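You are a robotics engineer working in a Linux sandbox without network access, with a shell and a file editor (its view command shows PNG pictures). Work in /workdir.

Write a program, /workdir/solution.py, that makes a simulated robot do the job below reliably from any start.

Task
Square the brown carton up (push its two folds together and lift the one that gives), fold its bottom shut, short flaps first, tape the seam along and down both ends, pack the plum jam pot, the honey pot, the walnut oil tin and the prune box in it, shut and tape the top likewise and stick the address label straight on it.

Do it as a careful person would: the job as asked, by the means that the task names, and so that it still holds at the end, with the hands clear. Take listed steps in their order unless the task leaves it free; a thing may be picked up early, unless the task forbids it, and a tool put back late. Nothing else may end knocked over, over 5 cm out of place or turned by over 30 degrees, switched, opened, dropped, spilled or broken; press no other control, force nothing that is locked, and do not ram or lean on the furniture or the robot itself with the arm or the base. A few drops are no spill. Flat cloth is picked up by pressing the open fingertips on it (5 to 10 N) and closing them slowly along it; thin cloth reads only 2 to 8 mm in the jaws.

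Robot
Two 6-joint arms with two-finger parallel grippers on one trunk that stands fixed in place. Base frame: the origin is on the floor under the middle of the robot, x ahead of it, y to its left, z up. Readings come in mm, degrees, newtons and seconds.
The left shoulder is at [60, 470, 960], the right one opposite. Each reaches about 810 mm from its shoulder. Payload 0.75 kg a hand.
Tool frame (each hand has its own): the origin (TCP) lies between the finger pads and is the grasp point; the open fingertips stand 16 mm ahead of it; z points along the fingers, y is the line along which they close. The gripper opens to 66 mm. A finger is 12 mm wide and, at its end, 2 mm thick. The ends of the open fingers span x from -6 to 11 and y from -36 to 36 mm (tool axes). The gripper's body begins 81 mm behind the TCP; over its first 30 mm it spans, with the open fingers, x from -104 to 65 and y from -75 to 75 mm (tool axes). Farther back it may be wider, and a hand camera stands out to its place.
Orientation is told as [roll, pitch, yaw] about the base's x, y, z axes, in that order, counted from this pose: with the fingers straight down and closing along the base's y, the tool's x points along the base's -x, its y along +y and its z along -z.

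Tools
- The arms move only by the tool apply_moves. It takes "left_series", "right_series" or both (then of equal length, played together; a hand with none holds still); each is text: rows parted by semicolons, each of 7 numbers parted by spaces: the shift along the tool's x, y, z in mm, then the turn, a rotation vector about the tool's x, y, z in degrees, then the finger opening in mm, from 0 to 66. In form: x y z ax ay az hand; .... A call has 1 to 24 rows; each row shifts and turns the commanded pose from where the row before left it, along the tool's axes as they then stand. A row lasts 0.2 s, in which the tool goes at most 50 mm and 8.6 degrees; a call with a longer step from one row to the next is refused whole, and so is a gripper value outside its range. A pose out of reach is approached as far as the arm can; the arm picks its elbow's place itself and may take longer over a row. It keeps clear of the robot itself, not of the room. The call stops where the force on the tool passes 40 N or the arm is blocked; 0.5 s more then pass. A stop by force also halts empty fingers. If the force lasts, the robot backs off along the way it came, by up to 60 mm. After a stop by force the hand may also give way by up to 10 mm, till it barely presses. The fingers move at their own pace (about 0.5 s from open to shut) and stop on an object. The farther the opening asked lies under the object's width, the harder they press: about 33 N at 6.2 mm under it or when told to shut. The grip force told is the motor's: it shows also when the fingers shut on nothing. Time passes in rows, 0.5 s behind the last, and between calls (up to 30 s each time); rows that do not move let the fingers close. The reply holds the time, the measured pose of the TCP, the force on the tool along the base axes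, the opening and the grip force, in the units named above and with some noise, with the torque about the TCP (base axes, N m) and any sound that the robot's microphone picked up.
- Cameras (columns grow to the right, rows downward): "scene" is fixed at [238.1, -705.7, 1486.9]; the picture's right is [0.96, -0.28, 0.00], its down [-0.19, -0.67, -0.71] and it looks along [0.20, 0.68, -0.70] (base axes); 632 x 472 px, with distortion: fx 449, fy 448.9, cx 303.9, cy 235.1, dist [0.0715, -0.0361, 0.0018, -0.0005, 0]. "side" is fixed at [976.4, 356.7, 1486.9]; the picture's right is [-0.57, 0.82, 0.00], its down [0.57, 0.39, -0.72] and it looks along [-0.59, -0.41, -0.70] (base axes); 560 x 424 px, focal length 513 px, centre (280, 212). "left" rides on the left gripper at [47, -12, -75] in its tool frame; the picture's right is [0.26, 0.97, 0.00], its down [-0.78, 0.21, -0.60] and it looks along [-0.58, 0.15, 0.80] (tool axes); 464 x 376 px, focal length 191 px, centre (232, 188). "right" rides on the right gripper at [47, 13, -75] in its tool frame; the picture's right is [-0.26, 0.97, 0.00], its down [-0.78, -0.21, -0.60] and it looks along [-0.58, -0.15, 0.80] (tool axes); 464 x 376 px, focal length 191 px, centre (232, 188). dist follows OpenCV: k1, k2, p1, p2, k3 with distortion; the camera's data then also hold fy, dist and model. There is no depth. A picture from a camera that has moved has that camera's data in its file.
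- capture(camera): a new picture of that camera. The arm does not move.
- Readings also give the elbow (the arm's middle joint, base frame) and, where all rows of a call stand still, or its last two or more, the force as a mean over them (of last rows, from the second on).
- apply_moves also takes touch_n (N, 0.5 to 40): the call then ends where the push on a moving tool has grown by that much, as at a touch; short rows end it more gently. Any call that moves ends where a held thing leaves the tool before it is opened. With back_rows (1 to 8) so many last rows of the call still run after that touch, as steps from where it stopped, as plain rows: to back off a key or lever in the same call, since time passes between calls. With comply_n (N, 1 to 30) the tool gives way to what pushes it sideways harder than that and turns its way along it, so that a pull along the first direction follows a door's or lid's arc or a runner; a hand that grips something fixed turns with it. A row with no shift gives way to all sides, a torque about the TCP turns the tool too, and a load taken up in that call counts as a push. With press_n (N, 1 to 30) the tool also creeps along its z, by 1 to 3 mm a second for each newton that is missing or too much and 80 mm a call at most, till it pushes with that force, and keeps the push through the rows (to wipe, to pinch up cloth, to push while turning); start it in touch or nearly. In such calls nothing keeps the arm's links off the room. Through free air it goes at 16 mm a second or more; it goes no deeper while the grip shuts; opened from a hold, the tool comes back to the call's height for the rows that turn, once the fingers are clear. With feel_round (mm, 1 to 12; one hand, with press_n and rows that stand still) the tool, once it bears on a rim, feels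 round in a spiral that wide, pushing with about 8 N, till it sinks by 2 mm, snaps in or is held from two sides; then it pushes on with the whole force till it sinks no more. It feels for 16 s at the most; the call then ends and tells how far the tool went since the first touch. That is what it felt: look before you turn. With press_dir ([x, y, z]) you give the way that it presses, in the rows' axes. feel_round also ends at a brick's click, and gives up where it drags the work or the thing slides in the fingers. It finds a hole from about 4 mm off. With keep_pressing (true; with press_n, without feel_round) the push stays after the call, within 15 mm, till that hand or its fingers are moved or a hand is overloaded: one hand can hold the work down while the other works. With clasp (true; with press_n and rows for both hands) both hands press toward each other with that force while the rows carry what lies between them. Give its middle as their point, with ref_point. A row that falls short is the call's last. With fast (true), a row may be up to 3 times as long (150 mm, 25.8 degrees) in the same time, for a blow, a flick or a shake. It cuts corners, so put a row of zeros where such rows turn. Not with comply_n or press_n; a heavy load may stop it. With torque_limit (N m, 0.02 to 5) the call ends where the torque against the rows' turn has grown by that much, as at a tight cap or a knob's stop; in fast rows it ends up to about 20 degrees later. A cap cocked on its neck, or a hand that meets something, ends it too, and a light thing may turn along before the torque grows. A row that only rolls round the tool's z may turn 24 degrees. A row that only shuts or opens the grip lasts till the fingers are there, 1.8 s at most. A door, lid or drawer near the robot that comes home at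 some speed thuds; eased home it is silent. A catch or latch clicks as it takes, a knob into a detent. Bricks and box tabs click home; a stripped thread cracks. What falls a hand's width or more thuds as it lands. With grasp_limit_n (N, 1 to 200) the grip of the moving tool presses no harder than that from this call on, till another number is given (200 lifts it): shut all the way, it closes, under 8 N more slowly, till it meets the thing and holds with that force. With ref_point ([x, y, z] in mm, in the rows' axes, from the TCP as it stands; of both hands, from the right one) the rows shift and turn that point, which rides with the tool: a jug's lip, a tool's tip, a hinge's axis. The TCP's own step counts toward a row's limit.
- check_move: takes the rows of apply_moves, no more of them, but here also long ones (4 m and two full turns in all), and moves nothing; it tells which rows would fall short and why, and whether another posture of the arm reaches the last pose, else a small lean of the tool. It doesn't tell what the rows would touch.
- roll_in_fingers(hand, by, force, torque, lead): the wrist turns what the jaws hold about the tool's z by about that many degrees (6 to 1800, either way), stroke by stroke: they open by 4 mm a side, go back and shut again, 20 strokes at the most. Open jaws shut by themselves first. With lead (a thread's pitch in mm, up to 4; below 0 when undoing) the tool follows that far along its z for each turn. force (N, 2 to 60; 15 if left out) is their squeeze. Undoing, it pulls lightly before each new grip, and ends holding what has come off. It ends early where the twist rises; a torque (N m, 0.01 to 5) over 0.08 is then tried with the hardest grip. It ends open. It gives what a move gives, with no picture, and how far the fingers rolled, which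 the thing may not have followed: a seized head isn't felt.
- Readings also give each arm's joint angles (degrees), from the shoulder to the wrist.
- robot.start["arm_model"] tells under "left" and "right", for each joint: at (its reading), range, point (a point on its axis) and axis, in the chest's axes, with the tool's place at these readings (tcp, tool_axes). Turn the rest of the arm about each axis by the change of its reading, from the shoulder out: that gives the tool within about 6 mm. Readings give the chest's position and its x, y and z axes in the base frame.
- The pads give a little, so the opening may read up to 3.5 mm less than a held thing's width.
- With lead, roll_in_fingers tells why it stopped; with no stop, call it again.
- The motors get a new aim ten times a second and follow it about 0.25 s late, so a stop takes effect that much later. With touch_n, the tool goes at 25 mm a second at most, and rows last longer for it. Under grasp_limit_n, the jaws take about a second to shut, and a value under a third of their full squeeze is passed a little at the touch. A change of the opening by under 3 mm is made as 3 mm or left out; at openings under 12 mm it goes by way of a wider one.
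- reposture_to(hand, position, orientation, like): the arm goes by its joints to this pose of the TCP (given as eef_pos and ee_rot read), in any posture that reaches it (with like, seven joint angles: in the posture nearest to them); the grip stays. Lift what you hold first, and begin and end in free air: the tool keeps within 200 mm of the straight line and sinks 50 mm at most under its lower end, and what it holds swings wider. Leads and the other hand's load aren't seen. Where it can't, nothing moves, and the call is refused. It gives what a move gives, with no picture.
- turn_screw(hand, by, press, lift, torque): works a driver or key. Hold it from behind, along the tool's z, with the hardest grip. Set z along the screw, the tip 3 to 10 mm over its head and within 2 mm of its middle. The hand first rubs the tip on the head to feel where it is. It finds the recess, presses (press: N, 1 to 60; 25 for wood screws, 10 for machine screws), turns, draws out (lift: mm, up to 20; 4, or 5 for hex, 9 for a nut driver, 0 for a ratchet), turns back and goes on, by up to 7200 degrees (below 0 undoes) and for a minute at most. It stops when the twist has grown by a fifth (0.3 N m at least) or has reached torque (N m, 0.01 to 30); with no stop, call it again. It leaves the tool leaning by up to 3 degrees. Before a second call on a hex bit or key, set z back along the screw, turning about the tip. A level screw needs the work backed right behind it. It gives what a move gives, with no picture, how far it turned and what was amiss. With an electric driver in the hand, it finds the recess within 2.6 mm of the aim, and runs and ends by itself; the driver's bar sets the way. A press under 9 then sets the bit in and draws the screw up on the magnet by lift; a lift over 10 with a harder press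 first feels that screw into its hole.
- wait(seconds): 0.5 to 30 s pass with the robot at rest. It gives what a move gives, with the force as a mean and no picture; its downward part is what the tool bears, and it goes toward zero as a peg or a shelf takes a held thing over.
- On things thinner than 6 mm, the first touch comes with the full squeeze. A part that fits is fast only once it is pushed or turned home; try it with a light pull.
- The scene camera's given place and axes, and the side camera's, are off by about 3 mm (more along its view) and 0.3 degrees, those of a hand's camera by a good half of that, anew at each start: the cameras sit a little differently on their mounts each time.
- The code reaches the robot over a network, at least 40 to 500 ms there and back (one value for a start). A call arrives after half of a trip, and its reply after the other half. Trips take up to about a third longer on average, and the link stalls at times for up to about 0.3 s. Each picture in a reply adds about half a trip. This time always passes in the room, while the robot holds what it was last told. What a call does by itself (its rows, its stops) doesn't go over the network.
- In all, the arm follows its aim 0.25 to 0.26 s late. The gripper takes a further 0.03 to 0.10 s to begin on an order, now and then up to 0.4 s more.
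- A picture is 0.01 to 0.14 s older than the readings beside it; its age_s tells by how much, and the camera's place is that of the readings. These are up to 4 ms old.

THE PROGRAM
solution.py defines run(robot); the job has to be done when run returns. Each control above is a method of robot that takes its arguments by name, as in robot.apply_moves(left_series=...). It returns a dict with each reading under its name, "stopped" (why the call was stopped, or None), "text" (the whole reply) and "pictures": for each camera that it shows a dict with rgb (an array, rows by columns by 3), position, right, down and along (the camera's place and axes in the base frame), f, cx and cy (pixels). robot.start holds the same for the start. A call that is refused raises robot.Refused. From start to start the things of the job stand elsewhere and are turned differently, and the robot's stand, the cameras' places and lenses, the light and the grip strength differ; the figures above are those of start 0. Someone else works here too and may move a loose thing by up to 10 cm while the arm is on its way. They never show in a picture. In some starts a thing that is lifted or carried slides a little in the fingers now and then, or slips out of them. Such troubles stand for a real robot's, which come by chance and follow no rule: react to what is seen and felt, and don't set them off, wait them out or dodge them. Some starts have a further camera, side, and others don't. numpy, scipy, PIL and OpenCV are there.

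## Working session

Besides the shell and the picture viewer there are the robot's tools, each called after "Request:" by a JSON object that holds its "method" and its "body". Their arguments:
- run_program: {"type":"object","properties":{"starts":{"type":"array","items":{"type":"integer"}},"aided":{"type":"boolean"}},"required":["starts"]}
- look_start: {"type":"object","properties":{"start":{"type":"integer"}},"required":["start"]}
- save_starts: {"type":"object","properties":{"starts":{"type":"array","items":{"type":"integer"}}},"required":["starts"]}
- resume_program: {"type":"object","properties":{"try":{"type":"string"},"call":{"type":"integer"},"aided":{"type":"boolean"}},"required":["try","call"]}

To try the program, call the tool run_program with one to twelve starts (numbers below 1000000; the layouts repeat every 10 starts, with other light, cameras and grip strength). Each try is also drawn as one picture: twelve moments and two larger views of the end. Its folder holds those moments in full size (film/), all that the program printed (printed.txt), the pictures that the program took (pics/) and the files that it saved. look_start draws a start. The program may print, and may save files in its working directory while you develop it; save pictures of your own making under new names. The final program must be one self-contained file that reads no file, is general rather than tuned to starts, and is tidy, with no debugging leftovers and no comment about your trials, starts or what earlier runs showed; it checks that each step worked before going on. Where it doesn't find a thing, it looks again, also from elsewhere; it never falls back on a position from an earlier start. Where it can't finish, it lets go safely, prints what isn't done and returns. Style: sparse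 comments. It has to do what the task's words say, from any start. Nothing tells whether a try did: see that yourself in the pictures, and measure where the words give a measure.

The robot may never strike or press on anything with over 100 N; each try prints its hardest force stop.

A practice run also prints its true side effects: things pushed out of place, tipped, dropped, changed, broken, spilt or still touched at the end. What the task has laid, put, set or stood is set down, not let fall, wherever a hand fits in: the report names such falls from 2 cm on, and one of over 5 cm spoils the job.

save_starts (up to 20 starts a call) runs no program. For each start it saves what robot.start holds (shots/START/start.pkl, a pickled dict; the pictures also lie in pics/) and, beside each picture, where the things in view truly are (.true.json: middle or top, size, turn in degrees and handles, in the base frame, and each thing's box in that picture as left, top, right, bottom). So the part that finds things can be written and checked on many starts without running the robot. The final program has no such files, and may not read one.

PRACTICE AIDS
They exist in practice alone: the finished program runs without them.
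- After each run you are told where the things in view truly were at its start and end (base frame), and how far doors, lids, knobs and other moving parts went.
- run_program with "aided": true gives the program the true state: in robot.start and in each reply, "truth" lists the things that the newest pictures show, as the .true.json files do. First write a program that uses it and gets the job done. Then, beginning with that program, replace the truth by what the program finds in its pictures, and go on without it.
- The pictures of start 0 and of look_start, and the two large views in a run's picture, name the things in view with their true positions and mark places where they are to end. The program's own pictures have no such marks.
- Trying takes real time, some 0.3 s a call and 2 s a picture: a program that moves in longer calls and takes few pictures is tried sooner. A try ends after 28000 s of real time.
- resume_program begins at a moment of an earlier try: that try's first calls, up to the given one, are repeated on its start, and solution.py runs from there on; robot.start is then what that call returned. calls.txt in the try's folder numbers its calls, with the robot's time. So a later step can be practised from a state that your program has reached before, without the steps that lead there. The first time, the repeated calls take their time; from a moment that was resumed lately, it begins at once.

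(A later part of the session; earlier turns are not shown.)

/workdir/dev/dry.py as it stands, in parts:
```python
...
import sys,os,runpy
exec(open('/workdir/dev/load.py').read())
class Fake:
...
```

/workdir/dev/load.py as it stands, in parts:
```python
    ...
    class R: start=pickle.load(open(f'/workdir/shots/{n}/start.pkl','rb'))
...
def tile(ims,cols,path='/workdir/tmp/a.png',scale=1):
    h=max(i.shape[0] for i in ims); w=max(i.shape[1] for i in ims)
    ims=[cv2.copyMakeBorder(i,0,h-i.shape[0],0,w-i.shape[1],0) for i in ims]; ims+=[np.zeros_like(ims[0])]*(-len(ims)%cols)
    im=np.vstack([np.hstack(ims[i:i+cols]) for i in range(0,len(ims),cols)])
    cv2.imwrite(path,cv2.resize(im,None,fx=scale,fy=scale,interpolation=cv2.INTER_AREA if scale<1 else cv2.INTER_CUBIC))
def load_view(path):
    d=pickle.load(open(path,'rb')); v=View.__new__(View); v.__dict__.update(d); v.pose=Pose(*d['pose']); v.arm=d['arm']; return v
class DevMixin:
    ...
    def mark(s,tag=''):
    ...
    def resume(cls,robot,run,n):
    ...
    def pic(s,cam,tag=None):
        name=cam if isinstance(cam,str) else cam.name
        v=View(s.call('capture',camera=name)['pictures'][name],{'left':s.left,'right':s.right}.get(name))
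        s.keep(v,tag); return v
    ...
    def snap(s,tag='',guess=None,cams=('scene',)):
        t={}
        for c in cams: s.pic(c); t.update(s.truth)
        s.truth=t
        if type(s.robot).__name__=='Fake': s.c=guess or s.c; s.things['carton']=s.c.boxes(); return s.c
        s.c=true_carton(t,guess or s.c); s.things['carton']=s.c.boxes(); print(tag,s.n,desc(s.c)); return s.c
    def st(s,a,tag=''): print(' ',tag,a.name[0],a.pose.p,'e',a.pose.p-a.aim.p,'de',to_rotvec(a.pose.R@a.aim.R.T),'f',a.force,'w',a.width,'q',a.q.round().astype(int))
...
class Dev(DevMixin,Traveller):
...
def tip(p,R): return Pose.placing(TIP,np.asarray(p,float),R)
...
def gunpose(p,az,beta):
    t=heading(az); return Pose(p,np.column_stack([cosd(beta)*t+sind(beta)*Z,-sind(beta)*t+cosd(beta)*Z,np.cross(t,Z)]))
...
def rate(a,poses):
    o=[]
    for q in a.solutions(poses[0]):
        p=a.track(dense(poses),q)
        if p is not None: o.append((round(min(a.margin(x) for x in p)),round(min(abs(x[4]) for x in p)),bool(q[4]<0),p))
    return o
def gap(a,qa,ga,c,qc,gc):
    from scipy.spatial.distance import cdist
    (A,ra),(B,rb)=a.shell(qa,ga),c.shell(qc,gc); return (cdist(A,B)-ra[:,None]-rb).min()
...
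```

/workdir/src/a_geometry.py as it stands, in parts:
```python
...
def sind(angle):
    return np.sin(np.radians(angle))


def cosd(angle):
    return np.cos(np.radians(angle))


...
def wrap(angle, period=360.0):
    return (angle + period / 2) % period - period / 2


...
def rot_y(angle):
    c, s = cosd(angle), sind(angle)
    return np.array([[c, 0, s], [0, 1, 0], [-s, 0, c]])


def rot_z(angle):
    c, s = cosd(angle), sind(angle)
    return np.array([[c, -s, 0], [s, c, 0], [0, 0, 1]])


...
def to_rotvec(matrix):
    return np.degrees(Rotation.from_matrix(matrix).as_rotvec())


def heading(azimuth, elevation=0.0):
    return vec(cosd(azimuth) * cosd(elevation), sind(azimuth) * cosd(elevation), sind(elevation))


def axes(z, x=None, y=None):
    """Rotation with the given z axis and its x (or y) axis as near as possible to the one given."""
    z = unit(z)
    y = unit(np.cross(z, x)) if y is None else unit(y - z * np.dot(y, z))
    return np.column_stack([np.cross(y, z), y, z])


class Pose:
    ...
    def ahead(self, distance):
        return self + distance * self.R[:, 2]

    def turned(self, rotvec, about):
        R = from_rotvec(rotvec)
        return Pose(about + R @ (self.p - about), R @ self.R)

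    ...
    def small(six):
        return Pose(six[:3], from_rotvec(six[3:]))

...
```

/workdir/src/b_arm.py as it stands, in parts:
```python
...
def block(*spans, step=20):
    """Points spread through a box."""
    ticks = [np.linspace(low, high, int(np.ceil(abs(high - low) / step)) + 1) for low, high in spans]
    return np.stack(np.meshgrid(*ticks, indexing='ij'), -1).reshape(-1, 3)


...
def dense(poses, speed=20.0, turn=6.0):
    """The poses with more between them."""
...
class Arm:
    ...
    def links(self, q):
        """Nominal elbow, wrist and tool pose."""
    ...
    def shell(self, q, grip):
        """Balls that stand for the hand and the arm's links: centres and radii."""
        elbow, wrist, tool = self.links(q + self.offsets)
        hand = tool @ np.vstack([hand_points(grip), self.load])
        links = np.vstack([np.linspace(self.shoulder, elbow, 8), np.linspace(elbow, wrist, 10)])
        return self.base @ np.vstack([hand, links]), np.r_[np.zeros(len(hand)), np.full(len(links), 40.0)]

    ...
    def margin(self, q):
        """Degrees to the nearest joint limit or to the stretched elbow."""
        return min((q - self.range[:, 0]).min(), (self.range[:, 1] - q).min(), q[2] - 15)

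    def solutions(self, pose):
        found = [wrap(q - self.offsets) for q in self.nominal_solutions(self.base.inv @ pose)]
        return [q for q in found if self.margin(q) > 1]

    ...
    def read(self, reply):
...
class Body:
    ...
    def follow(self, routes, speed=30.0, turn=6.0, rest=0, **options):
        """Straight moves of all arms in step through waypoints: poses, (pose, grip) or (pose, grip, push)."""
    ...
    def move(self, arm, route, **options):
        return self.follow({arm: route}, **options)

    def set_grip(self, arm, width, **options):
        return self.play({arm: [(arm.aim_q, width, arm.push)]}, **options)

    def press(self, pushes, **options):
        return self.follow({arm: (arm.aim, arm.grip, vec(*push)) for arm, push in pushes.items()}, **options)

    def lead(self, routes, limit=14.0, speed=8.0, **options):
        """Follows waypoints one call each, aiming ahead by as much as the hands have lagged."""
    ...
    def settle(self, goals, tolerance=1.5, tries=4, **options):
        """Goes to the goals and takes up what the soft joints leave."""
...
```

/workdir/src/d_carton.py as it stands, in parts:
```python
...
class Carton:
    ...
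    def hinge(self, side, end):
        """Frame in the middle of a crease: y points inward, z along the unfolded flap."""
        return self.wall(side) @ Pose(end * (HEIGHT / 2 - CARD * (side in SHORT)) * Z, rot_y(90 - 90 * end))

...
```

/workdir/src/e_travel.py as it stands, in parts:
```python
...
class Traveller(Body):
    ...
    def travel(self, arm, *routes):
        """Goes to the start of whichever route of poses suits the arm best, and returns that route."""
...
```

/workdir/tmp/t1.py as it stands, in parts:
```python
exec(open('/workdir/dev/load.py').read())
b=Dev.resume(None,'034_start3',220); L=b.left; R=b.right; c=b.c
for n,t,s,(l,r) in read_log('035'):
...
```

View /workdir/tmp/a.png

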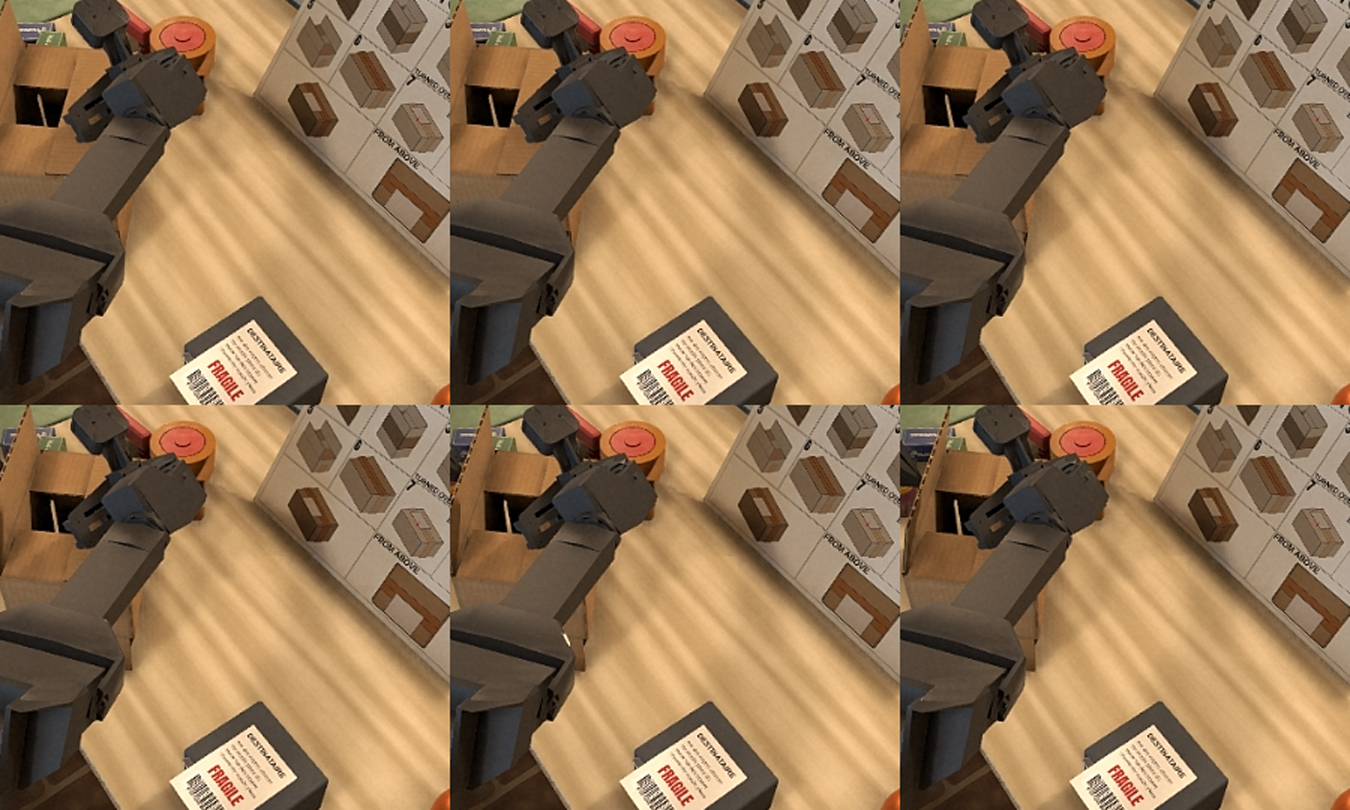

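```bash
cd /workdir && cat > solution.py <<'EOF'
exec(open('/workdir/dev/load.py').read())
def run(robot):
    b=Dev.resume(robot,'034_start3',220); L=b.left; R=b.right; c=b.c; ALL=('left','right','scene')
    S={L:'front',R:'back'}; az=c.pose.yaw; U=c.pose.R[:,0]
    RM={L:axes(heading(az-80,-45),x=-Z),R:axes(heading(az+48,-42),x=-Z)}
    def pt(a,y,z,u=0): return tip(c.hinge(S[a],BOTTOM)@vec(0,y,z)+u*U,RM[a])
    def larc(a,k,r=58,load=1,down=0):
        T=9.0*(min(k+6,12)+0.33*max(0,k-6))*load
        return pt(a,r*sind(k)-7*cosd(k),r*cosd(k)+7*sind(k)),0,c.hinge(S[a],BOTTOM).R@vec(0,cosd(k),-sind(k))*T/r-down*Z
    def rep(t):
        cc=b.snap(t)
        for a in S: H=cc.hinge(S[a],BOTTOM); print('   ',a.name,H.inv@(a.pose@TIP),(a.pose.p-a.aim.p)@H.R,a.force@H.R)
    R.grip=0; L.grip=0
    b.travel(R,[pt(R,-35,10),pt(R,-8,0)]); b.travel(L,[pt(L,-35,70),pt(L,-25,56)])
    b.settle({L:pt(L,-22,60),R:pt(R,-7,0)}); rep('ready')
    for k in (0,12,24,36,48,60,75,90):
        w=larc(L,k,58-max(0,k-48)*0.2,down=1); b.lead({L:w,R:(pt(R,-7,0),0,-w[2]*vec(1,1,0))},limit=25)
        if k in (12,24,48,90): rep(k)
    b.mark('front')
    b.follow({L:[larc(L,k,50,load=l) for k,l in ((75,.6),(60,.2),(45,0))]+[pt(L,5,60),pt(L,-25,30),pt(L,-15,0)],R:[(pt(R,-12,0),0,0*Z)]*3+[pt(R,-30,0),pt(R,-30,58),pt(R,-24,58)]},speed=10,rest=1); c=b.snap('half')
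    b.settle({R:pt(R,-22,58),L:pt(L,-8,0)})
    for k in (0,12,24,36,48,60,75,90):
        w=larc(R,k,58-max(0,k-48)*0.2,down=1); b.lead({R:w,L:(pt(L,-8,0),0,-w[2]*vec(1,1,0))},limit=25)
    rep(k)
    b.follow({R:[larc(R,k,50,load=l) for k,l in ((75,.6),(60,.2),(45,0))]+[pt(R,15,75)],L:[(pt(L,-12,0),0,0*Z)]*3+[pt(L,-50,30)]},speed=8,rest=1); c=b.snap('tent'); b.mark('tent')
    RM[R]=axes(heading(az+40,-36),x=-Z); side=c.hinge('back',BOTTOM).R[:,1]
    top=lambda z:tip(c.pose@vec(70,0,-50.5-z),RM[R])
    b.move(R,[(R.aim+25*Z,66),top(85)]); b.settle({R:top(62)})
    b.lead({R:[(top(z),66,-f*Z) for z,f in ((45,2),(32,6),(20,9),(7,12))]}); b.press({R:-15*Z},rest=1); c=b.snap('held',cams=ALL); b.st(R); print(c.pose.inv@(R.pose@TIP)); b.mark('held')
EOF
python dev/dry.py
```

```text
dry ok
```

Request:
{"method": "resume_program", "body": {"try": "034_start3", "call": 220, "aided": true}}

```text
start 3: the program ran to its end; ended at 371 s after 51 calls; force stops 0; side effects: pk carton back bottom is still touched; pk carton front bottom is still touched; picture: runs/037_start3/film.png
truly, at the start (base frame, mm): brown carton middle [473.0, 35.0, 742.0], turned -90.0 degrees; plum jam pot middle [407.0, 255.0, 771.0], turned -152.0 degrees; brown carton inside top [428.0, 35.0, 818.0], turned -90.0 degrees; honey pot middle [384.0, 364.0, 771.0], turned 133.0 degrees; walnut oil tin middle [505.0, 248.0, 770.0], turned 145.0 degrees; prune box middle [498.0, 345.0, 760.0], turned 54.0 degrees; address label middle [410.0, -340.0, 815.0], turned -90.0 degrees; brown carton back bottom flap middle [384.0, -115.0, 751.0], turned to 0.0 degrees (shut 90.0, open 0.0); brown carton left bottom flap middle [388.0, 70.0, 748.0], turned to 0.0 degrees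 (shut 90.0, open 0.0); brown carton right bottom flap middle [388.0, -150.0, 744.0], turned to -0.0 degrees (shut 90.0, open 0.0); brown carton front bottom flap middle [384.0, 35.0, 742.0], turned to 0.0 degrees (shut 90.0, open 0.0); brown carton left wall middle [473.0, 70.0, 748.0], turned to 2.0 degrees (shut 90.0, open 0.0); brown carton back wall middle [473.0, -115.0, 751.0], turned to 178.0 degrees (shut 90.0, open 0.0); brown carton right wall middle [473.0, -150.0, 744.0], turned to 2.0 degrees (shut 90.0, open 0.0); brown carton left top flap middle [558.0, 70.0, 748.0], turned to 0.0 degrees (shut 90.0, open 0.0); red tape gun middle [677.0, 211.0, 769.0], turned -90.0 degrees
truly, at the end (base frame, mm): brown carton middle [361.0, 78.0, 866.0], turned -131.0 degrees; plum jam pot middle [407.0, 256.0, 771.0], turned -153.0 degrees; brown carton inside top [419.0, 27.0, 911.0], turned -131.0 degrees; honey pot middle [384.0, 364.0, 771.0], turned 133.0 degrees; walnut oil tin middle [502.0, 276.0, 770.0], turned 138.0 degrees; prune box middle [499.0, 349.0, 760.0], turned 58.0 degrees; address label middle [410.0, -340.0, 815.0], turned -90.0 degrees; brown carton left bottom flap middle [464.0, 81.0, 911.0], turned to 93.1 degrees (shut 90.0, open 0.0); brown carton back bottom flap middle [443.0, -3.0, 917.0], turned to 90.3 degrees (shut 90.0, open 0.0); brown carton front bottom flap middle [389.0, 53.0, 917.0], turned to 90.3 degrees (shut 90.0, open 0.0); brown carton left wall middle [490.0, 109.0, 866.0], turned to 87.5 degrees (shut 90.0, open 0.0); brown carton back wall middle [472.0, -28.0, 866.0], turned to 92.5 degrees (shut 90.0, open 0.0); brown carton right bottom flap middle [369.0, -32.0, 913.0], turned to 90.0 degrees (shut 90.0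, open 0.0); brown carton back top flap middle [471.0, -27.0, 778.0], turned to 1.9 degrees (shut 90.0, open 0.0); brown carton right wall middle [343.0, -60.0, 866.0], turned to 87.5 degrees (shut 90.0, open 0.0); brown carton front top flap middle [361.0, 77.0, 778.0], turned to 0.5 degrees (shut 90.0, open 0.0)
truly, parts that move: brown carton back bottom flap turns from 90 (shut) to 0 (open) degrees: 0 at the start, -11.3 to 90.3 on the way, 90.3 at the end; brown carton left bottom flap turns from 90 (shut) to 0 (open) degrees: 0 at the start, 0 to 96.9 on the way, 93.1 at the end; brown carton right bottom flap turns from 90 (shut) to 0 (open) degrees: -0 at the start, -0 to 96.6 on the way, 90 at the end; brown carton front bottom flap turns from 90 (shut) to 0 (open) degrees: 0 at the start, -5.7 to 90.3 on the way, 90.3 at the end; brown carton left wall turns from 90 (shut) to 0 (open) degrees: 2 at the start, 2 to 87.6 on the way, 87.5 at the end; brown carton back wall turns from 90 (shut) to 0 (open) degrees: 178 at the start, 92.4 to 178 on the way, 92.5 at the end; brown carton right wall turns from 90 (shut) to 0 (open) degrees: 2 at the start, 2 to 87.6 on the way, 87.5 at the end; brown carton left top flap turns from 90 (shut) to 0 (open) degrees: 0 at the start, 0 to 0.4 on the way, 0.4 at the end
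ready 228 p[415.2  27.7 866.3] az50.3 up[0.0, 0.0, -1.0] sh88 fb=-6 bb=-7 lb=93 rb=90
    left [ -0.1 -21.3  62. ] [ 7.5  0.9 -2.6] [3.9 4.7 3.2]
    right [ 1.  -9.3  6.4] [ 2.2 -2.4 19.8] [ 1.3 -4.1 14.5]
12 231 p[416.5  27.  867.4] az50.2 up[-0.01, 0.01, -1.0] sh87 fb=8 bb=-4 lb=93 rb=90
    left [ 2.6  3.6 55.4] [ 9.   0.1 -6.6] [ -3.  -12.3  -2.4]
    right [ 1.6 -5.7  7.7] [ 3.2 -2.2 25.1] [ 2.6 -7.2 17.4]
24 233 p[419.3  24.7 869.4] az50.3 up[-0.03, 0.03, -1.0] sh87 fb=13 lb=93 rb=90
    left [ 3.5  8.1 48.6] [11.3 -0.8 -7.7] [ -1.9 -14.7   0.9]
    right [ 1.4 -4.4  7.2] [ 3.8 -4.9 29.5] [ 2.8 -6.9 19.7]
48 236 p[425.2  20.5 869. ] az49.7 up[-0.03, 0.02, -1.0] sh87 fb=34 bt=4 lb=93 rb=90
    left [ 2.9 23.9 38. ] [12.1 -1.1 -8.2] [ -2.6 -15.2   3.6]
    right [ 1.1 -4.1  7.2] [  3.3 -17.3  30.4] [ 12.6 -11.   10.2]
90 240 p[420.1  25.5 866.1] az49.3 up[0.0, -0.0, -1.0] sh87 ft=6 fb=90 bb=-2 lb=93 rb=90
    left [ 2.3 44.9  5.9] [11.5 -1.9 -9.4] [ 0.9 -1.5 10. ]
    right [ 1.4 -5.2  6.9] [  2.3 -16.4  26.7] [-1.7 -3.2  5.8]
MARK front 241
half 243 p[420.4  22.2 866.4] az49.5 up[-0.0, -0.0, -1.0] sh87 fb=48 bb=-11 lb=93 rb=90
90 256 p[414.5  26.9 866.3] az48.8 up[0.0, 0.0, -1.0] sh88 ft=2 fb=48 bb=90 lb=93 rb=90
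    left [-0.1 -0.5  0.7] [ 5.1  2.5 -2.2] [-1.7 -2.9  6.7]
    right [ 0.9 41.4  6. ] [-2.8  2.  -0.3] [-3.6  1.5 10.2]
tent 258 p[416.   25.1 866.3] az48.8 up[0.0, 0.0, -1.0] sh88 fb=48 bb=46 lb=93 rb=90
MARK tent 259
held 270 p[416.4  24.8 866.3] az48.9 up[0.0, 0.0, -1.0] sh88 fb=90 bb=90 lb=93 rb=90
   r [462.8  64.8 933.1] e [-2.6 -3.  -4.2] de [-0.6 -0.1  0.4] f [-5.7 -5.3 13.6] w 66.0 q [ 43  46  58  53  48 -73]
[ 69.1   1.1 -55.2]
MARK held 271
```

```bash
cd /workdir
cat runs/015_start3/printed.txt; python - <<'EOF'
exec(open('/workdir/dev/load.py').read())
fs=sorted(_g.glob('/workdir/runs/015_start3/v*.pkl')); print(len(fs))
ims=[load_view(f).rgb[:,:,::-1] for f in fs]
tile([ims[i] for i in (0,1,5,7,8,9)],3,scale=1.2)
EOF
```

```text
  above l [473.4  15.8 981.3] e [-1.   0.7 -3.2] de [ 1.8 -0.3 -0.5] f [-0.6 -0.9  0.5] w 21.8 q [ 55  25  89 -71  27 -61]
above 25 ([463.0, 33.0, 742.0], -86.0, 0) bbf=0 bw=178 rbf=-0 rw=2 btf=0 rtf=-0 fbf=0 lbf=0 ([464.0, -22.0, 945.0], -93.0, 91)
    roller [464.2 -63.8 804.2] tq None
MARK above 27
  z790 l [474.7  15.9 960.6] e [ 0.3  0.8 -3.9] de [ 1.8 -0.4 -0.2] f [-0.8 -0.8  1.3] w 21.8 q [ 55  27  90 -78  26 -53]
z790 29  bbf=0 bw=178 rbf=-0 rw=2 btf=0 rtf=-0 fbf=0 lbf=0 lw=2 ([466.0, -23.0, 925.0], -93.0, 91)
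    roller [466.2 -63.6 783.5] tq None
  z775 l [474.4  15.3 947. ] e [-0.   0.2 -2.5] de [ 1.4 -0.6 -0.4] f [-1.7 -0.2  1.4] w 21.8 q [ 55  28  91 -84  25 -47]
z775 31  bbf=0 bw=178 rbf=-0 rw=2 btf=0 rtf=-0 fbf=0 lw=2 lbf=0 ([466.0, -23.0, 911.0], -93.0, 91)
    roller [466.2 -65.4 770.4] tq None
  z760 l [476.   13.9 943.2] e [ 1.5 -1.2  8.8] de [-1.  -0.3  0.9] f [-0.9  0.3  6.1] w 21.8 q [ 55  29  91 -88  25 -40]
z760 33  bbf=0 bw=178 rbf=-0 rw=2 btf=0 rtf=-0 fbf=0 lw=2 lbf=0 ([468.0, -26.0, 909.0], -92.0, 91)
    roller [468.6 -74.4 770.3] tq None
  z745 l [478.7  13.6 935.3] e [ 4.3 -1.4 15.8] de [-3.1 -0.2  1.8] f [ 0.7 -0.6  9.3] w 22.1 q [ 55  30  92 -95  25 -31]
z745 35  bbf=0 bw=178 rbf=0 rw=2 btf=0 rtf=-0 fbf=0 lw=2 ltf=0 ([471.0, -29.0, 905.0], -92.0, 90)
    roller [472.8 -81.1 765.7] tq None
  s30 l [476.3  38.5 923.6] e [-0.7 -6.4  4.1] de [-3.1  1.   1.7] f [ 5.2 -9.1  1.4] w 23.5 q [  53   28   98 -104   23  -22]
s30 37  bbf=0 bw=178 rbf=0 rw=2 btf=0 rtf=0 lw=2 fbf=0 ltf=0 ([468.0, -6.0, 899.0], -92.0, 90)
    roller [466.7 -56.2 754.2] tq None
  s60 l [479.7  68.8 924.2] e [-0.  -6.   4.8] de [-2.8  0.8  1.5] f [ 5.2 -8.6  1.3] w 23.5 q [  50   24  103 -114   22  -13]
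s60 39  bbf=0 rbf=0 bw=178 rw=2 btf=0 lw=2 rtf=0 fbf=0 ltf=0 ([471.0, 24.0, 899.0], -93.0, 90)
    roller [470.2 -25.  754.3] tq None
  s110 l [485.4 119.  923.4] e [ 1.3 -5.6  3.9] de [-2.9  0.7  1.8] f [ 5.3 -7.   1.1] w 23.5 q [  45   20  112 -133   20    4]
s110 41  bbf=0 rbf=0 bw=178 rw=2 btf=0 rtf=0 lw=2 fbf=0 ltf=0 ([476.0, 75.0, 899.0], -92.0, 90)
    roller [476.6  24.9 753.6] tq None
MARK laid 42
  lift l [484.6 144.2 966.2] e [ -1.1  -0.3 -18.3] de [ 2.1  0.6 -0.8] f [  8.5  -8.8 -10.2] w 21.8 q [  42   12  112 -103   13  -34]
lift 44  bbf=0 rbf=0 bw=178 rw=2 btf=0 rtf=0 fbf=0 lbf=0 lw=2 ([473.0, 106.0, 929.0], -95.0, 90)
    roller [472.2  65.7 788.9] tq None
['plum jam pot', 'c inside', 'honey pot', 'walnut oil tin', 'prune box', 'address label', 'red tape gun', 'c back bottom flap', 'c right bottom flap', 'c back wall', 'c right wall', 'c back top flap', 'c right top flap', 'c front bottom flap', 'c left bottom flap', 'c left wall']
11
```

View /workdir/tmp/a.png

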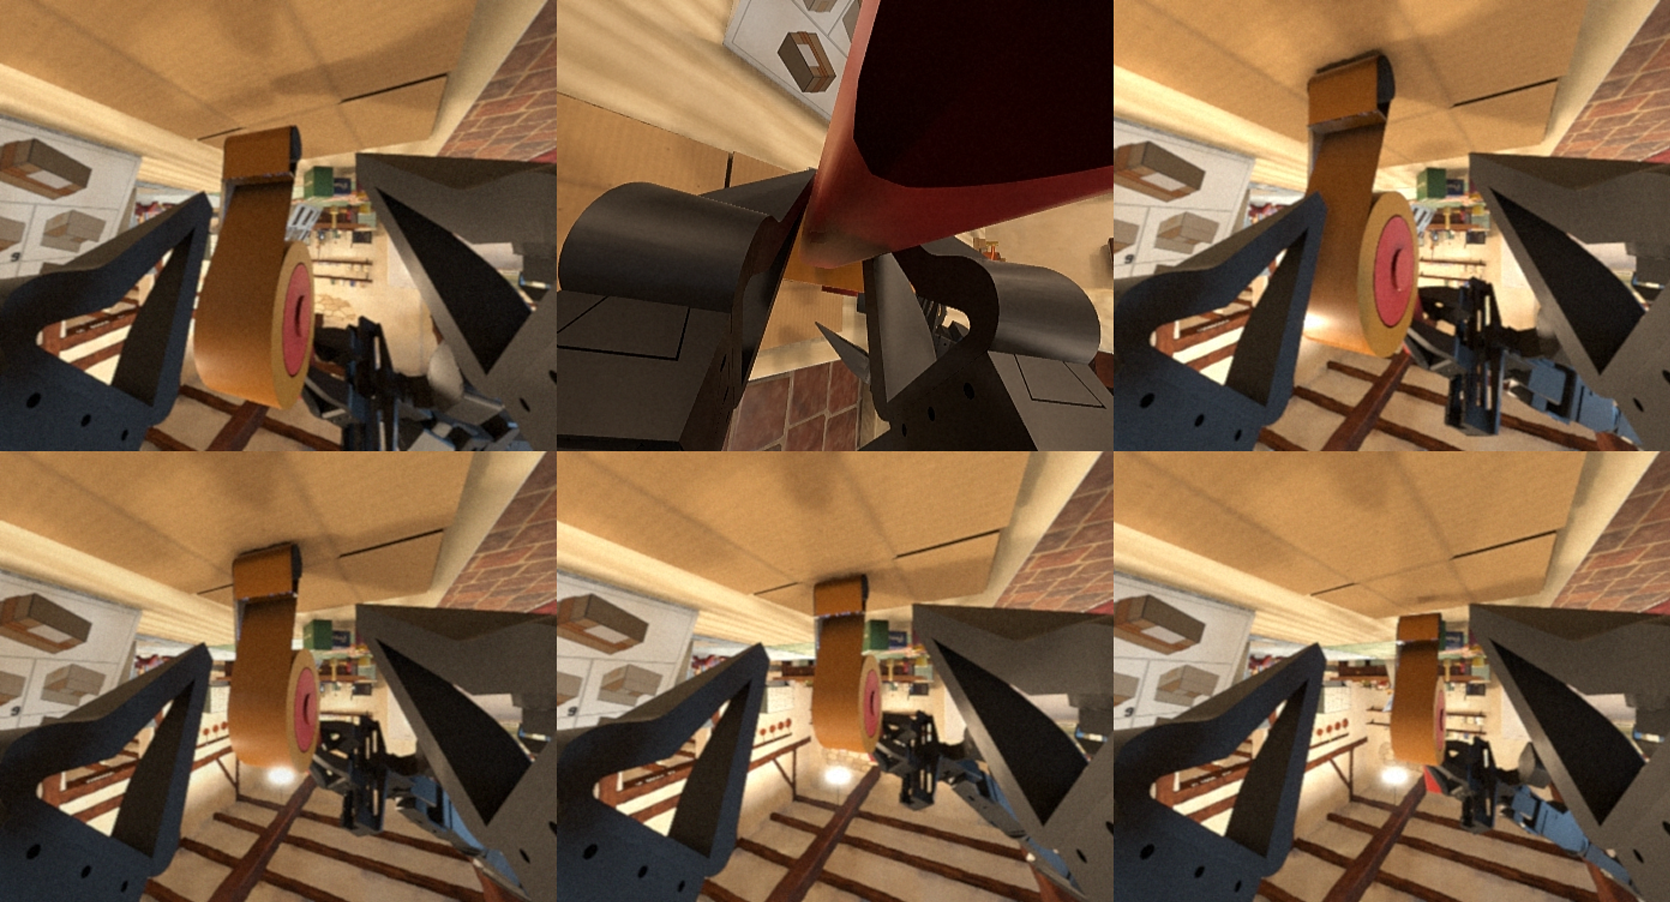

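```bash
cd /workdir && cat > tmp/t1.py <<'EOF'
exec(open('/workdir/dev/load.py').read())
b=Dev.resume(None,'037_start3',271); L=b.left; R=b.right; c=b.c
az=c.pose.yaw; U=c.pose.R[:,0]; H=Pose((192,30,2),rot_y(-38)); top=c.pose.p+52.3*Z
GUN=np.vstack([block((-12,170),(-8,30),(-29,29),step=25),block((167,290),(20,40),(-20,20),step=25)]+[vec(106,61,0)+53*heading(a)+Z*z for a in range(0,360,30) for z in (-25,25)])
L.load=H.inv@GUN
def P(u,z,be): return gunpose(top+u*U+z*Z,az,be)@H
for u,z,be in [(-124,-40,100),(-124,-40,90),(-124,-40,80),(-124,0,85),(-110,12,70),(-110,12,55),(-60,12,70),(-60,12,55),(-20,12,70),(-20,12,55),(20,12,55),(110,12,55),(110,12,30),(124,-40,30),(124,-40,15),(124,-60,60),(134,-60,70)]:
    qs=L.solutions(P(u,z,be)); print(u,z,be,P(u,z,be).p,[(q.round().astype(int).tolist(),round(L.margin(q)),round(gap(L,q,22,R,R.aim_q,66))) for q in qs])
EOF
python tmp/t1.py
```

```text
-124 -40 100 [ 295.  -117.2 1062.4] [([79, 33, 56, -45, 59, -136], 37, 41), ([79, 33, 56, 135, -53, 44], 37, 41)]
-124 -40 90 [ 316.6  -92.5 1070.5] [([73, 26, 66, -38, 49, -134], 41, 42), ([73, 26, 66, 142, -43, 46], 33, 42)]
-124 -40 80 [ 338.9  -67.  1072.8] [([68, 20, 75, -27, 39, -137], 38, 42), ([68, 20, 75, 153, -33, 43], 22, 42)]
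-124 0 85 [ 327.7  -79.8 1112.4] [([71, 23, 63, -30, 50, -140], 35, 38), ([71, 23, 63, 150, -45, 40], 25, 38)]
-110 12 70 [ 370.2  -31.1 1121.2] [([59, 14, 75, -6, 38, -152], 23, 28), ([59, 14, 75, 174, -33, 28], 1, 28)]
-110 12 55 [ 401.9    5.1 1105. ] [([49, 11, 85, -151, -26, 4], 24, 12)]
-60 12 70 [ 403.1    6.6 1121.2] [([53, 12, 79, 3, 37, -163], 12, 4)]
-60 12 55 [ 434.7   42.8 1105. ] [([42, 11, 86, 38, 35, 172], 3, 6), ([42, 11, 86, -142, -30, -8], 33, 6)]
-20 12 70 [ 429.4   36.7 1121.3] [([47, 11, 80, 11, 38, -172], 3, 3), ([47, 11, 80, -169, -33, 8], 6, 3)]
-20 12 55 [ 461.1   72.9 1105.1] [([37, 11, 86, 43, 39, 165], 10, 2), ([37, 11, 86, -137, -34, -15], 38, 2)]
20 12 55 [ 487.4  103.  1105.1] [([31, 12, 84, 46, 43, 160], 15, 6), ([31, 12, 84, -134, -38, -20], 41, 6)]
110 12 55 [ 546.6  170.8 1105.1] [([20, 17, 77, 50, 53, 153], 22, 7), ([20, 17, 77, -130, -48, -27], 45, 7)]
110 12 30 [ 589.8  220.3 1052.6] [([9, 30, 74, 73, 67, 148], 27, 7), ([9, 30, 74, -107, -62, -32], 40, 7)]
124 -40 30 [ 599.   230.9 1000.6] [([8, 35, 76, 76, 67, 140], 35, 22), ([8, 35, 76, -104, -62, -40], 35, 22)]
124 -40 15 [616.4 250.8 957.3] [([4, 46, 71, 85, 75, 142], 24, 19), ([4, 46, 71, -95, -70, -38], 24, 19)]
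124 -60 60 [ 545.5  169.7 1039.9] [([21, 19, 86, 55, 45, 140], 35, 4), ([21, 19, 86, -125, -39, -40], 50, 4)]
134 -60 70 [ 530.7  152.7 1049.3] [([26, 15, 88, 43, 38, 146], 29, 5), ([26, 15, 88, -137, -33, -34], 38, 5)]
```

```bash
cd /workdir && python - <<'EOF'
import json,pickle
t=json.load(open('shots/3/pics/000_scene.true.json'))
print(t.keys())
for x in t['things']:
    if 'carton' not in x['name'] or x['name'] in('brown carton','brown carton inside'): print(x)
d=pickle.load(open(sorted(__import__('glob').glob('runs/015_start3/v*.pkl'))[0],'rb')); print(d['truth'].get('red tape gun'))
EOF
cat runs/014_start3/printed.txt | head -20
```

```text
dict_keys(['time_s', 'things'])
{'name': 'brown carton', 'centre': [473.0, 35.0, 742.0], 'size': [220.0, 101.0, 4.0], 'yaw': -90.0, 'tilt': 0, 'foot_top_z': [740.0, 743.0]}
{'name': 'plum jam pot', 'centre': [407.0, 255.0, 771.0], 'size': [52.0, 52.0, 62.0], 'yaw': -152.0, 'tilt': 0, 'foot_top_z': [740.0, 802.0], 'box': [163, 172, 185, 206]}
{'name': 'brown carton inside', 'top': [428.0, 35.0, 818.0], 'size': [208.0, 138.0], 'yaw': -90.0}
{'name': 'honey pot', 'centre': [384.0, 364.0, 771.0], 'size': [52.0, 52.0, 62.0], 'yaw': 133.0, 'tilt': 0, 'foot_top_z': [740.0, 802.0]}
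{'name': 'walnut oil tin', 'centre': [505.0, 248.0, 770.0], 'size': [40.0, 70.0, 60.0], 'yaw': 145.0, 'tilt': 0, 'foot_top_z': [740.0, 800.0], 'box': [198, 157, 221, 193]}
{'name': 'prune box', 'centre': [498.0, 345.0, 760.0], 'size': [45.0, 85.0, 40.0], 'yaw': 54.0, 'tilt': 0, 'foot_top_z': [740.0, 780.0], 'box': [170, 146, 209, 169]}
{'name': 'address label', 'centre': [410.0, -340.0, 815.0], 'size': [76.0, 114.0, 0.0], 'yaw': -90.0, 'tilt': 0, 'foot_top_z': [814.0, 816.0], 'box': [283, 343, 368, 421]}
{'name': 'red tape gun', 'centre': [677.0, 211.0, 769.0], 'size': [307.0, 125.0, 58.0], 'yaw': -90.0, 'tilt': 0, 'foot_top_z': [740.0, 798.0], 'handles': [[660.0, 305.0, 769.0]], 'box': [238, 123, 311, 209]}
{'name': 'red tape gun', 'centre': [464.0, -22.0, 945.0], 'size': [307.0, 125.0, 58.0], 'yaw': -93.0, 'tilt': 91, 'foot_top_z': [782.0, 1108.0], 'handles': [[468.0, 43.0, 1014.0]]}
   l [660.5 254.  766.2] e [-1.1  0.6  0.1] de [-0.1  0.6 -0.2] f [-10.4   3.8   4.2] w 50.0 q [ 18  57  58  10  44 -84]
MARK pre 8
   l [661.8 253.1 767.9] e [ 0.2 -0.2  1.8] de [-0.   0.4 -0. ] f [-11.2   4.    4.5] w 22.1 q [ 18  57  58   9  44 -84]
grip 10  ltf=0 ftf=0 lw=2 lbf=0 fbf=0 btf=0 ([671.0, 211.0, 779.0], -91.0, 17)
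   l [654.2 255.2 770.7] e [ -5.8   1.2 -26.3] de [ 0.6  2.5 -0.1] f [ 21.   -6.9 -12.8] w 22.1 q [ 18  56  58   9  46 -83]
up 12  ltf=0 ftf=0 lw=2 lbf=0 fbf=0 btf=0 ([664.0, 213.0, 780.0], -91.0, 15)
   l [597.7 255.3 844.8] e [ -2.3   1.3 -22.2] de [ 1.   2.4 -0.5] f [ 17.9  -5.9 -10.8] w 21.8 q [ 20  38  78   8  44 -81]
up 15 ([465.0, 33.0, 742.0], -86.0, 0) ltf=0 ftf=0 lw=2 lbf=0 fbf=0 ([614.0, 210.0, 836.0], -83.0, 28)
   l [597.5 255.3 846.2] e [ -2.5   1.3 -20.8] de [ 0.9  2.3 -0.4] f [ 15.3  -5.2 -10.4] w 21.8 q [ 20  38  78   8  44 -81]
up 18 ([465.0, 33.0, 742.0], -86.0, 0) ltf=0 ftf=0 lw=2 lbf=0 fbf=0 ([613.0, 210.0, 837.0], -83.0, 28)
taken
MARK  19
```

```bash
cd /workdir && cat >> dev/load.py <<'EOF'
GUNPTS=np.vstack([block((-12,170),(-8,30),(-29,29),step=25),block((167,290),(20,40),(-20,20),step=25)]+[vec(106,61,0)+53*heading(a)+Z*z for a in range(0,360,30) for z in (-25,25)])
def true_gun(t,guess):
    t=t['red tape gun']
    def f(x):
        G=guess@Pose.small(x); r=[G@vec(149,47,0)-t['centre'],(np.degrees(np.arccos(np.clip(-G.R[2,2],-1,1)))-t['tilt'])*np.ones(1),1e-2*x]
        if abs(G.R[2,0])<0.93: r.append(cosd(np.degrees(np.arcsin(G.R[2,0])))*wrap(G.yaw-180-t['yaw'])*np.ones(1))
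        else: r.append(np.zeros(1))
        if 'handles' in t: r.append(G@vec(243,30,0)-t['handles'][0])
        return np.concatenate(r)
    return guess@Pose.small(least_squares(f,np.zeros(6)).x)
EOF
cat > solution.py <<'EOF'
exec(open('/workdir/dev/load.py').read())
def run(robot):
    b=Dev.resume(robot,'037_start3',271); L=b.left; R=b.right; c=b.c; ALL=('left','right','scene','side')
    G=Pose((630,62,769),np.column_stack([Y,X,-Z])); P=G@Pose((192,30,2),rot_y(-15)); P=P.turned(-22*Y,P.p)
    del b.things['gun']; L.grip=66
    b.travel(L,[P.ahead(-70)+20*Z,P.ahead(-50),P]); b.move(L,[P.ahead(-50),(P,50)],speed=12); b.settle({L:P}); b.set_grip(L,0)
    H=Pose((192,30,2),rot_y(-38)); L.load=H.inv@GUNPTS
    b.move(L,[(P+20*Z,0,4.5*Z),P+120*Z+vec(-10,20,0),P+230*Z+vec(-60,30,0)],speed=12,rest=1); b.st(L); b.mark('lifted')
    az=c.pose.yaw; U=c.pose.R[:,0]; top=c.pose.p+52.3*Z
    def GP(u,z,be): return gunpose(top+u*U+z*Z,az,be)@H
    b.travel(L,[GP(-150,-40,92),GP(-124,-40,92),GP(-124,0,90),GP(-110,12,85),GP(110,12,70),GP(124,-40,25)]); b.settle({L:GP(-150,-40,92)})
    b.snap('start',cams=ALL); b.st(L)
    if not hasattr(robot,'dry'): g=true_gun(b.truth,L.pose@H.inv); h=g.inv@L.pose; print(h.p,to_rotvec(h.R),(g.p-top)@c.pose.R)
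    b.mark('start')
EOF
python dev/dry.py
```

```text
Traceback (most recent call last):
  File "/workdir/dev/dry.py", line 31, in <module>
    runpy.run_path('/workdir/solution.py')['run'](Fake(int(sys.argv[1]) if len(sys.argv)>1 else 3))
    ~~~~~~~~~~~~~~~~~~~~~~~~~~~~~~~~~~~~~~~~~~~~~^^^^^^^^^^^^^^^^^^^^^^^^^^^^^^^^^^^^^^^^^^^^^^^^^^
  File "/workdir/solution.py", line 11, in run
    b.travel(L,[GP(-150,-40,92),GP(-124,-40,92),GP(-124,0,90),GP(-110,12,85),GP(110,12,70),GP(124,-40,25)]); b.settle({L:GP(-150,-40,92)})
    ~~~~~~~~^^^^^^^^^^^^^^^^^^^^^^^^^^^^^^^^^^^^^^^^^^^^^^^^^^^^^^^^^^^^^^^^^^^^^^^^^^^^^^^^^^^^^^^^^^^^^^^
  File "/workdir/src/e_travel.py", line 63, in travel
    raise Failure(f'the {arm.name} arm finds no way to {np.round(poses[0].p)}')
<run_path>.Failure: the left arm finds no way to [ 295. -117. 1069.]
```

```bash
cd /workdir && cat > tmp/t1.py <<'EOF'
exec(open('/workdir/dev/load.py').read())
b=Dev.resume(None,'037_start3',271); L=b.left; R=b.right; c=b.c; del b.things['gun']
az=c.pose.yaw; U=c.pose.R[:,0]; H=Pose((192,30,2),rot_y(-38)); top=c.pose.p+52.3*Z
L.load=H.inv@GUNPTS; L.grip=22
def GP(u,z,be): return gunpose(top+u*U+z*Z,az,be)@H
path=[GP(-150,-40,92),GP(-124,-40,92),GP(-124,0,90),GP(-110,12,85),GP(0,12,80),GP(110,12,70),GP(124,-40,25)]
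for k in range(2,8): print(k,[o[:3] for o in rate(L,path[:k])])
for P in path:
    print([(q.round().astype(int).tolist(),round(L.margin(q)),round(gap(L,q,22,R,R.aim_q,66))) for q in L.solutions(P)])
q=L.solutions(path[0])[0]; (A,ra),(B,rb)=L.shell(q,22),R.shell(R.aim_q,66); D=cdist(A,B)-ra[:,None]-rb; i,j=np.unravel_index(D.argmin(),D.shape); print(A[i],B[j],ra[i],rb[j],R.links(R.aim_q)[:2],L.links(q)[:2])
EOF
python tmp/t1.py
```

```text
2 [(40, 51, False), (35, 45, True)]
3 [(35, 51, False), (29, 45, True)]
4 [(32, 51, False), (23, 45, True)]
5 [(11, 41, False)]
6 []
7 []
[([77, 30, 58, -40, 54, -133], 40, 42), ([77, 30, 58, 140, -49, 47], 35, 42)]
[([75, 27, 64, -40, 51, -134], 41, 43), ([75, 27, 64, 140, -45, 46], 35, 43)]
[([73, 26, 58, -34, 55, -140], 35, 38), ([73, 26, 58, 146, -50, 40], 29, 38)]
[([69, 21, 63, -28, 51, -143], 32, 38), ([69, 21, 63, 152, -46, 37], 23, 38)]
[([52, 12, 77, -6, 41, -164], 11, 4)]
[([30, 12, 78, 30, 46, 162], 13, 3), ([30, 12, 78, -150, -41, -18], 25, 3)]
[([6, 39, 74, 79, 70, 140], 31, 21), ([6, 39, 74, -101, -65, -40], 31, 21)]
[ 301.6 -137.1 1093.2] [ 348.  -204.4 1092.3] 0.0 40.0 (array([ 250.1, -293.4, 1121.9]), array([ 464.3,  -94.3, 1055.2])) (array([ 105.5,  271.8, 1188.5]), array([ 172.7,  -20.5, 1194.1]))
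```

```bash
cd /workdir && cat > tmp/t1.py <<'EOF'
exec(open('/workdir/dev/load.py').read())
b=Dev.resume(None,'037_start3',271); L=b.left; R=b.right; c=b.c
for gam in (30,45,59):
  H=Pose((185,30,2),rot_y(-gam)@rot_z(180)); res=[]
  for az in (35,45,55,65,75):
    for x,y in ((400,0),(416,25),(400,50),(440,0),(440,50),(400,90),(440,90)):
      U=heading(az); top=vec(x,y,918.6)
      def GP(u,z,be): return gunpose(top+u*U+z*Z,az,be)@H
      path=[GP(-145,-40,92),GP(-124,-40,92),GP(-124,0,90),GP(-110,12,85),GP(0,12,80),GP(110,12,60),GP(124,-40,25),GP(140,-60,70)]
      o=rate(L,dense(path)); 
      if o:
        m=max(o,key=lambda e:min(e[0],e[1])); res.append((min(m[0],m[1]),m[0],m[1],m[2],az,x,y))
  print(gam,sorted(res)[::-1][:9],[r for r in res if r[4:]==(45,416,25)])
EOF
python tmp/t1.py
```

```text
30 [(26, 33, 26, False, 45, 400, 0), (26, 31, 26, False, 45, 416, 25), (26, 26, 26, False, 45, 440, 50), (25, 34, 25, False, 45, 400, 50), (25, 27, 25, False, 45, 440, 90), (25, 25, 29, False, 45, 440, 0), (24, 39, 24, False, 55, 440, 50), (24, 34, 24, False, 45, 400, 90), (23, 39, 23, False, 55, 440, 90)] [(26, 31, 26, False, 45, 416, 25)]
45 [(39, 39, 43, False, 55, 400, 90), (37, 37, 41, False, 55, 400, 50), (34, 37, 34, False, 65, 400, 90), (32, 32, 47, False, 55, 440, 90), (30, 30, 44, False, 55, 440, 50), (30, 30, 37, False, 65, 440, 90), (26, 26, 49, False, 45, 400, 50), (26, 26, 48, False, 45, 400, 90), (25, 25, 49, False, 45, 400, 0)] [(21, 21, 51, False, 45, 416, 25)]
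59 [(31, 31, 62, False, 55, 400, 90), (22, 22, 66, False, 55, 440, 90), (13, 13, 68, False, 45, 400, 90), (12, 12, 70, False, 45, 400, 50), (2, 2, 55, False, 65, 400, 90)] []
```

```bash
cd /workdir && cat > solution.py <<'EOF'
exec(open('/workdir/dev/load.py').read())
def run(robot):
    b=Dev.resume(robot,'037_start3',271); L=b.left; R=b.right; c=b.c; ALL=('left','right','scene','side')
    G=Pose((630,62,769),np.column_stack([Y,X,-Z])); P=G@Pose((178,30,0),rot_y(-34)@rot_z(180)); P=P.turned(-15*Y,P.p)
    del b.things['gun']; L.grip=50
    def gun(tag):
        b.snap(tag,cams=('scene','side')); b.st(L)
        if not hasattr(robot,'dry'): g=true_gun(b.truth,L.pose@H.inv); h=g.inv@L.pose; print('   H',h.p,to_rotvec(h.R@rot_z(180)),'roller',(g.p-top)@c.pose.R)
    az=c.pose.yaw; U=c.pose.R[:,0]; top=c.pose.p+52.3*Z
    H=Pose((178,30,0),rot_y(-44)@rot_z(180))
    b.travel(L,[P.ahead(-60)+20*Z,P.ahead(-45),P]); b.move(L,[P.ahead(-45),P],speed=12); b.settle({L:P}); b.pic(L); b.set_grip(L,0); gun('grip')
    L.load=H.inv@GUNPTS
    b.move(L,[(P+20*Z,0,4.5*Z),P+120*Z+vec(-10,20,0),P+230*Z+vec(-60,30,0)],speed=12,rest=1); gun('lifted'); b.pic(L); b.mark('lifted')
    def GP(u,z,be): return gunpose(top+u*U+z*Z,az,be)@H
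    b.travel(L,[GP(-150,-40,92),GP(-124,-40,92),GP(-124,0,90),GP(-110,12,85),GP(0,12,80),GP(110,12,60),GP(124,-40,25)]); b.settle({L:GP(-150,-40,92)})
    gun('start'); b.pic(L); b.mark('start')
EOF
python dev/dry.py
```

```text
dry okcall 275 gap 199 palm [ 38. 186.] margin [ 5. 23.] q4 [57, 48]
call 276 gap 199 palm [ 38. 186.] margin [ 5. 23.] q4 [57, 48]
call 278 gap 199 palm [ 38. 186.] margin [ 5. 23.] q4 [57, 48]
```

```bash
cd /workdir && sed -i 's/P.turned(-15\*Y/P.turned(-19*Y/' solution.py && python dev/dry.py
```

```text
dry ok
```

Request:
{"method": "resume_program", "body": {"try": "037_start3", "call": 271, "aided": true}}

```text
start 3: the program ran to its end; ended at 412 s after 27 calls; force stops 0; side effects: pk carton back bottom is still touched; pk carton front bottom is still touched; pk gun is still touched; picture: runs/038_start3/film.png
truly, at the start (base frame, mm): brown carton middle [473.0, 35.0, 742.0], turned -90.0 degrees; plum jam pot middle [407.0, 255.0, 771.0], turned -152.0 degrees; brown carton inside top [428.0, 35.0, 818.0], turned -90.0 degrees; honey pot middle [384.0, 364.0, 771.0], turned 133.0 degrees; walnut oil tin middle [505.0, 248.0, 770.0], turned 145.0 degrees; prune box middle [498.0, 345.0, 760.0], turned 54.0 degrees; address label middle [410.0, -340.0, 815.0], turned -90.0 degrees; brown carton back bottom flap middle [384.0, -115.0, 751.0], turned to 0.0 degrees (shut 90.0, open 0.0); brown carton left bottom flap middle [388.0, 70.0, 748.0], turned to 0.0 degrees (shut 90.0, open 0.0); brown carton right bottom flap middle [388.0, -150.0, 744.0], turned to -0.0 degrees (shut 90.0, open 0.0); brown carton front bottom flap middle [384.0, 35.0, 742.0], turned to 0.0 degrees (shut 90.0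, open 0.0); brown carton left wall middle [473.0, 70.0, 748.0], turned to 2.0 degrees (shut 90.0, open 0.0); brown carton back wall middle [473.0, -115.0, 751.0], turned to 178.0 degrees (shut 90.0, open 0.0); brown carton right wall middle [473.0, -150.0, 744.0], turned to 2.0 degrees (shut 90.0, open 0.0); brown carton left top flap middle [558.0, 70.0, 748.0], turned to 0.0 degrees (shut 90.0, open 0.0); red tape gun middle [677.0, 211.0, 769.0], turned -90.0 degrees
truly, at the end (base frame, mm): brown carton middle [361.0, 78.0, 866.0], turned -131.0 degrees; plum jam pot middle [407.0, 256.0, 771.0], turned -153.0 degrees; brown carton inside top [419.0, 27.0, 911.0], turned -131.0 degrees; honey pot middle [384.0, 364.0, 771.0], turned 133.0 degrees; walnut oil tin middle [502.0, 276.0, 770.0], turned 138.0 degrees; prune box middle [499.0, 349.0, 760.0], turned 58.0 degrees; address label middle [410.0, -340.0, 815.0], turned -90.0 degrees; red tape gun middle [286.0, -129.0, 1019.0], turned 55.0 degrees; brown carton back bottom flap middle [443.0, -3.0, 917.0], turned to 90.3 degrees (shut 90.0, open 0.0); brown carton front bottom flap middle [389.0, 53.0, 917.0], turned to 90.3 degrees (shut 90.0, open 0.0); brown carton back wall middle [472.0, -28.0, 866.0], turned to 92.5 degrees (shut 90.0, open 0.0); brown carton right bottom flap middle [369.0, -32.0, 913.0], turned to 90.2 degrees (shut 90.0, open 0.0); brown carton back top flap middle [471.0, -27.0, 778.0], turned to 1.9 degrees (shut 90.0, open 0.0); brown carton right wall middle [343.0, -60.0, 866.0], turned to 87.5 degrees (shut 90.0, open 0.0); brown carton front top flap middle [361.0, 77.0, 778.0], turned to 0.4 degrees (shut 90.0, open 0.0); brown carton right top flap middle [343.0, -60.0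, 782.0], turned to -0.3 degrees (shut 90.0, open 0.0)
truly, parts that move: brown carton back bottom flap turns from 90 (shut) to 0 (open) degrees: 0 at the start, -11.3 to 90.3 on the way, 90.3 at the end; brown carton left bottom flap turns from 90 (shut) to 0 (open) degrees: 0 at the start, 0 to 96.9 on the way, 93.1 at the end; brown carton right bottom flap turns from 90 (shut) to 0 (open) degrees: -0 at the start, -0 to 96.6 on the way, 90.2 at the end; brown carton front bottom flap turns from 90 (shut) to 0 (open) degrees: 0 at the start, -5.7 to 90.3 on the way, 90.3 at the end; brown carton left wall turns from 90 (shut) to 0 (open) degrees: 2 at the start, 2 to 87.6 on the way, 87.5 at the end; brown carton back wall turns from 90 (shut) to 0 (open) degrees: 178 at the start, 92.4 to 178 on the way, 92.5 at the end; brown carton right wall turns from 90 (shut) to 0 (open) degrees: 2 at the start, 2 to 87.6 on the way, 87.5 at the end; brown carton left top flap turns from 90 (shut) to 0 (open) degrees: 0 at the start, 0 to 0.4 on the way, 0.4 at the end
grip 283 p[416.4  24.8 866.3] az48.9 up[0.0, -0.0, -1.0] sh88 fb=90 bb=90 lb=93 rb=90
   l [660.3 236.2 775.2] e [ -2.2 -12.9  -2.9] de [-1.1  0.6  0. ] f [15.8 -3.8 -4.7] w 25.2 q [13 62 51 38 52 74]
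lifted 286 p[416.4  24.8 866.3] az48.9 up[0.0, -0.0, -1.0] sh88 fb=90 bb=90 lb=93 rb=90
   l [597.9 258.6 990.2] e [ -2.1 -11.4  -8.8] de [-0.7  0.9 -0.8] f [21.  -5.4 -6. ] w 21.8 q [12 32 66 32 66 84]
MARK lifted 288
start 296 p[416.4  24.9 866.3] az48.8 up[0.0, 0.0, -1.0] sh88 fb=90 bb=90 lb=93 rb=90
   l [ 293.7 -115.1 1054.7] e [-5.8 -6.6 -3.3] de [ 0.   0.2 -1.2] f [  6.  -26.7  -0.1] w 21.8 q [ 76  32  55 -32  59  40]
MARK start 298
```

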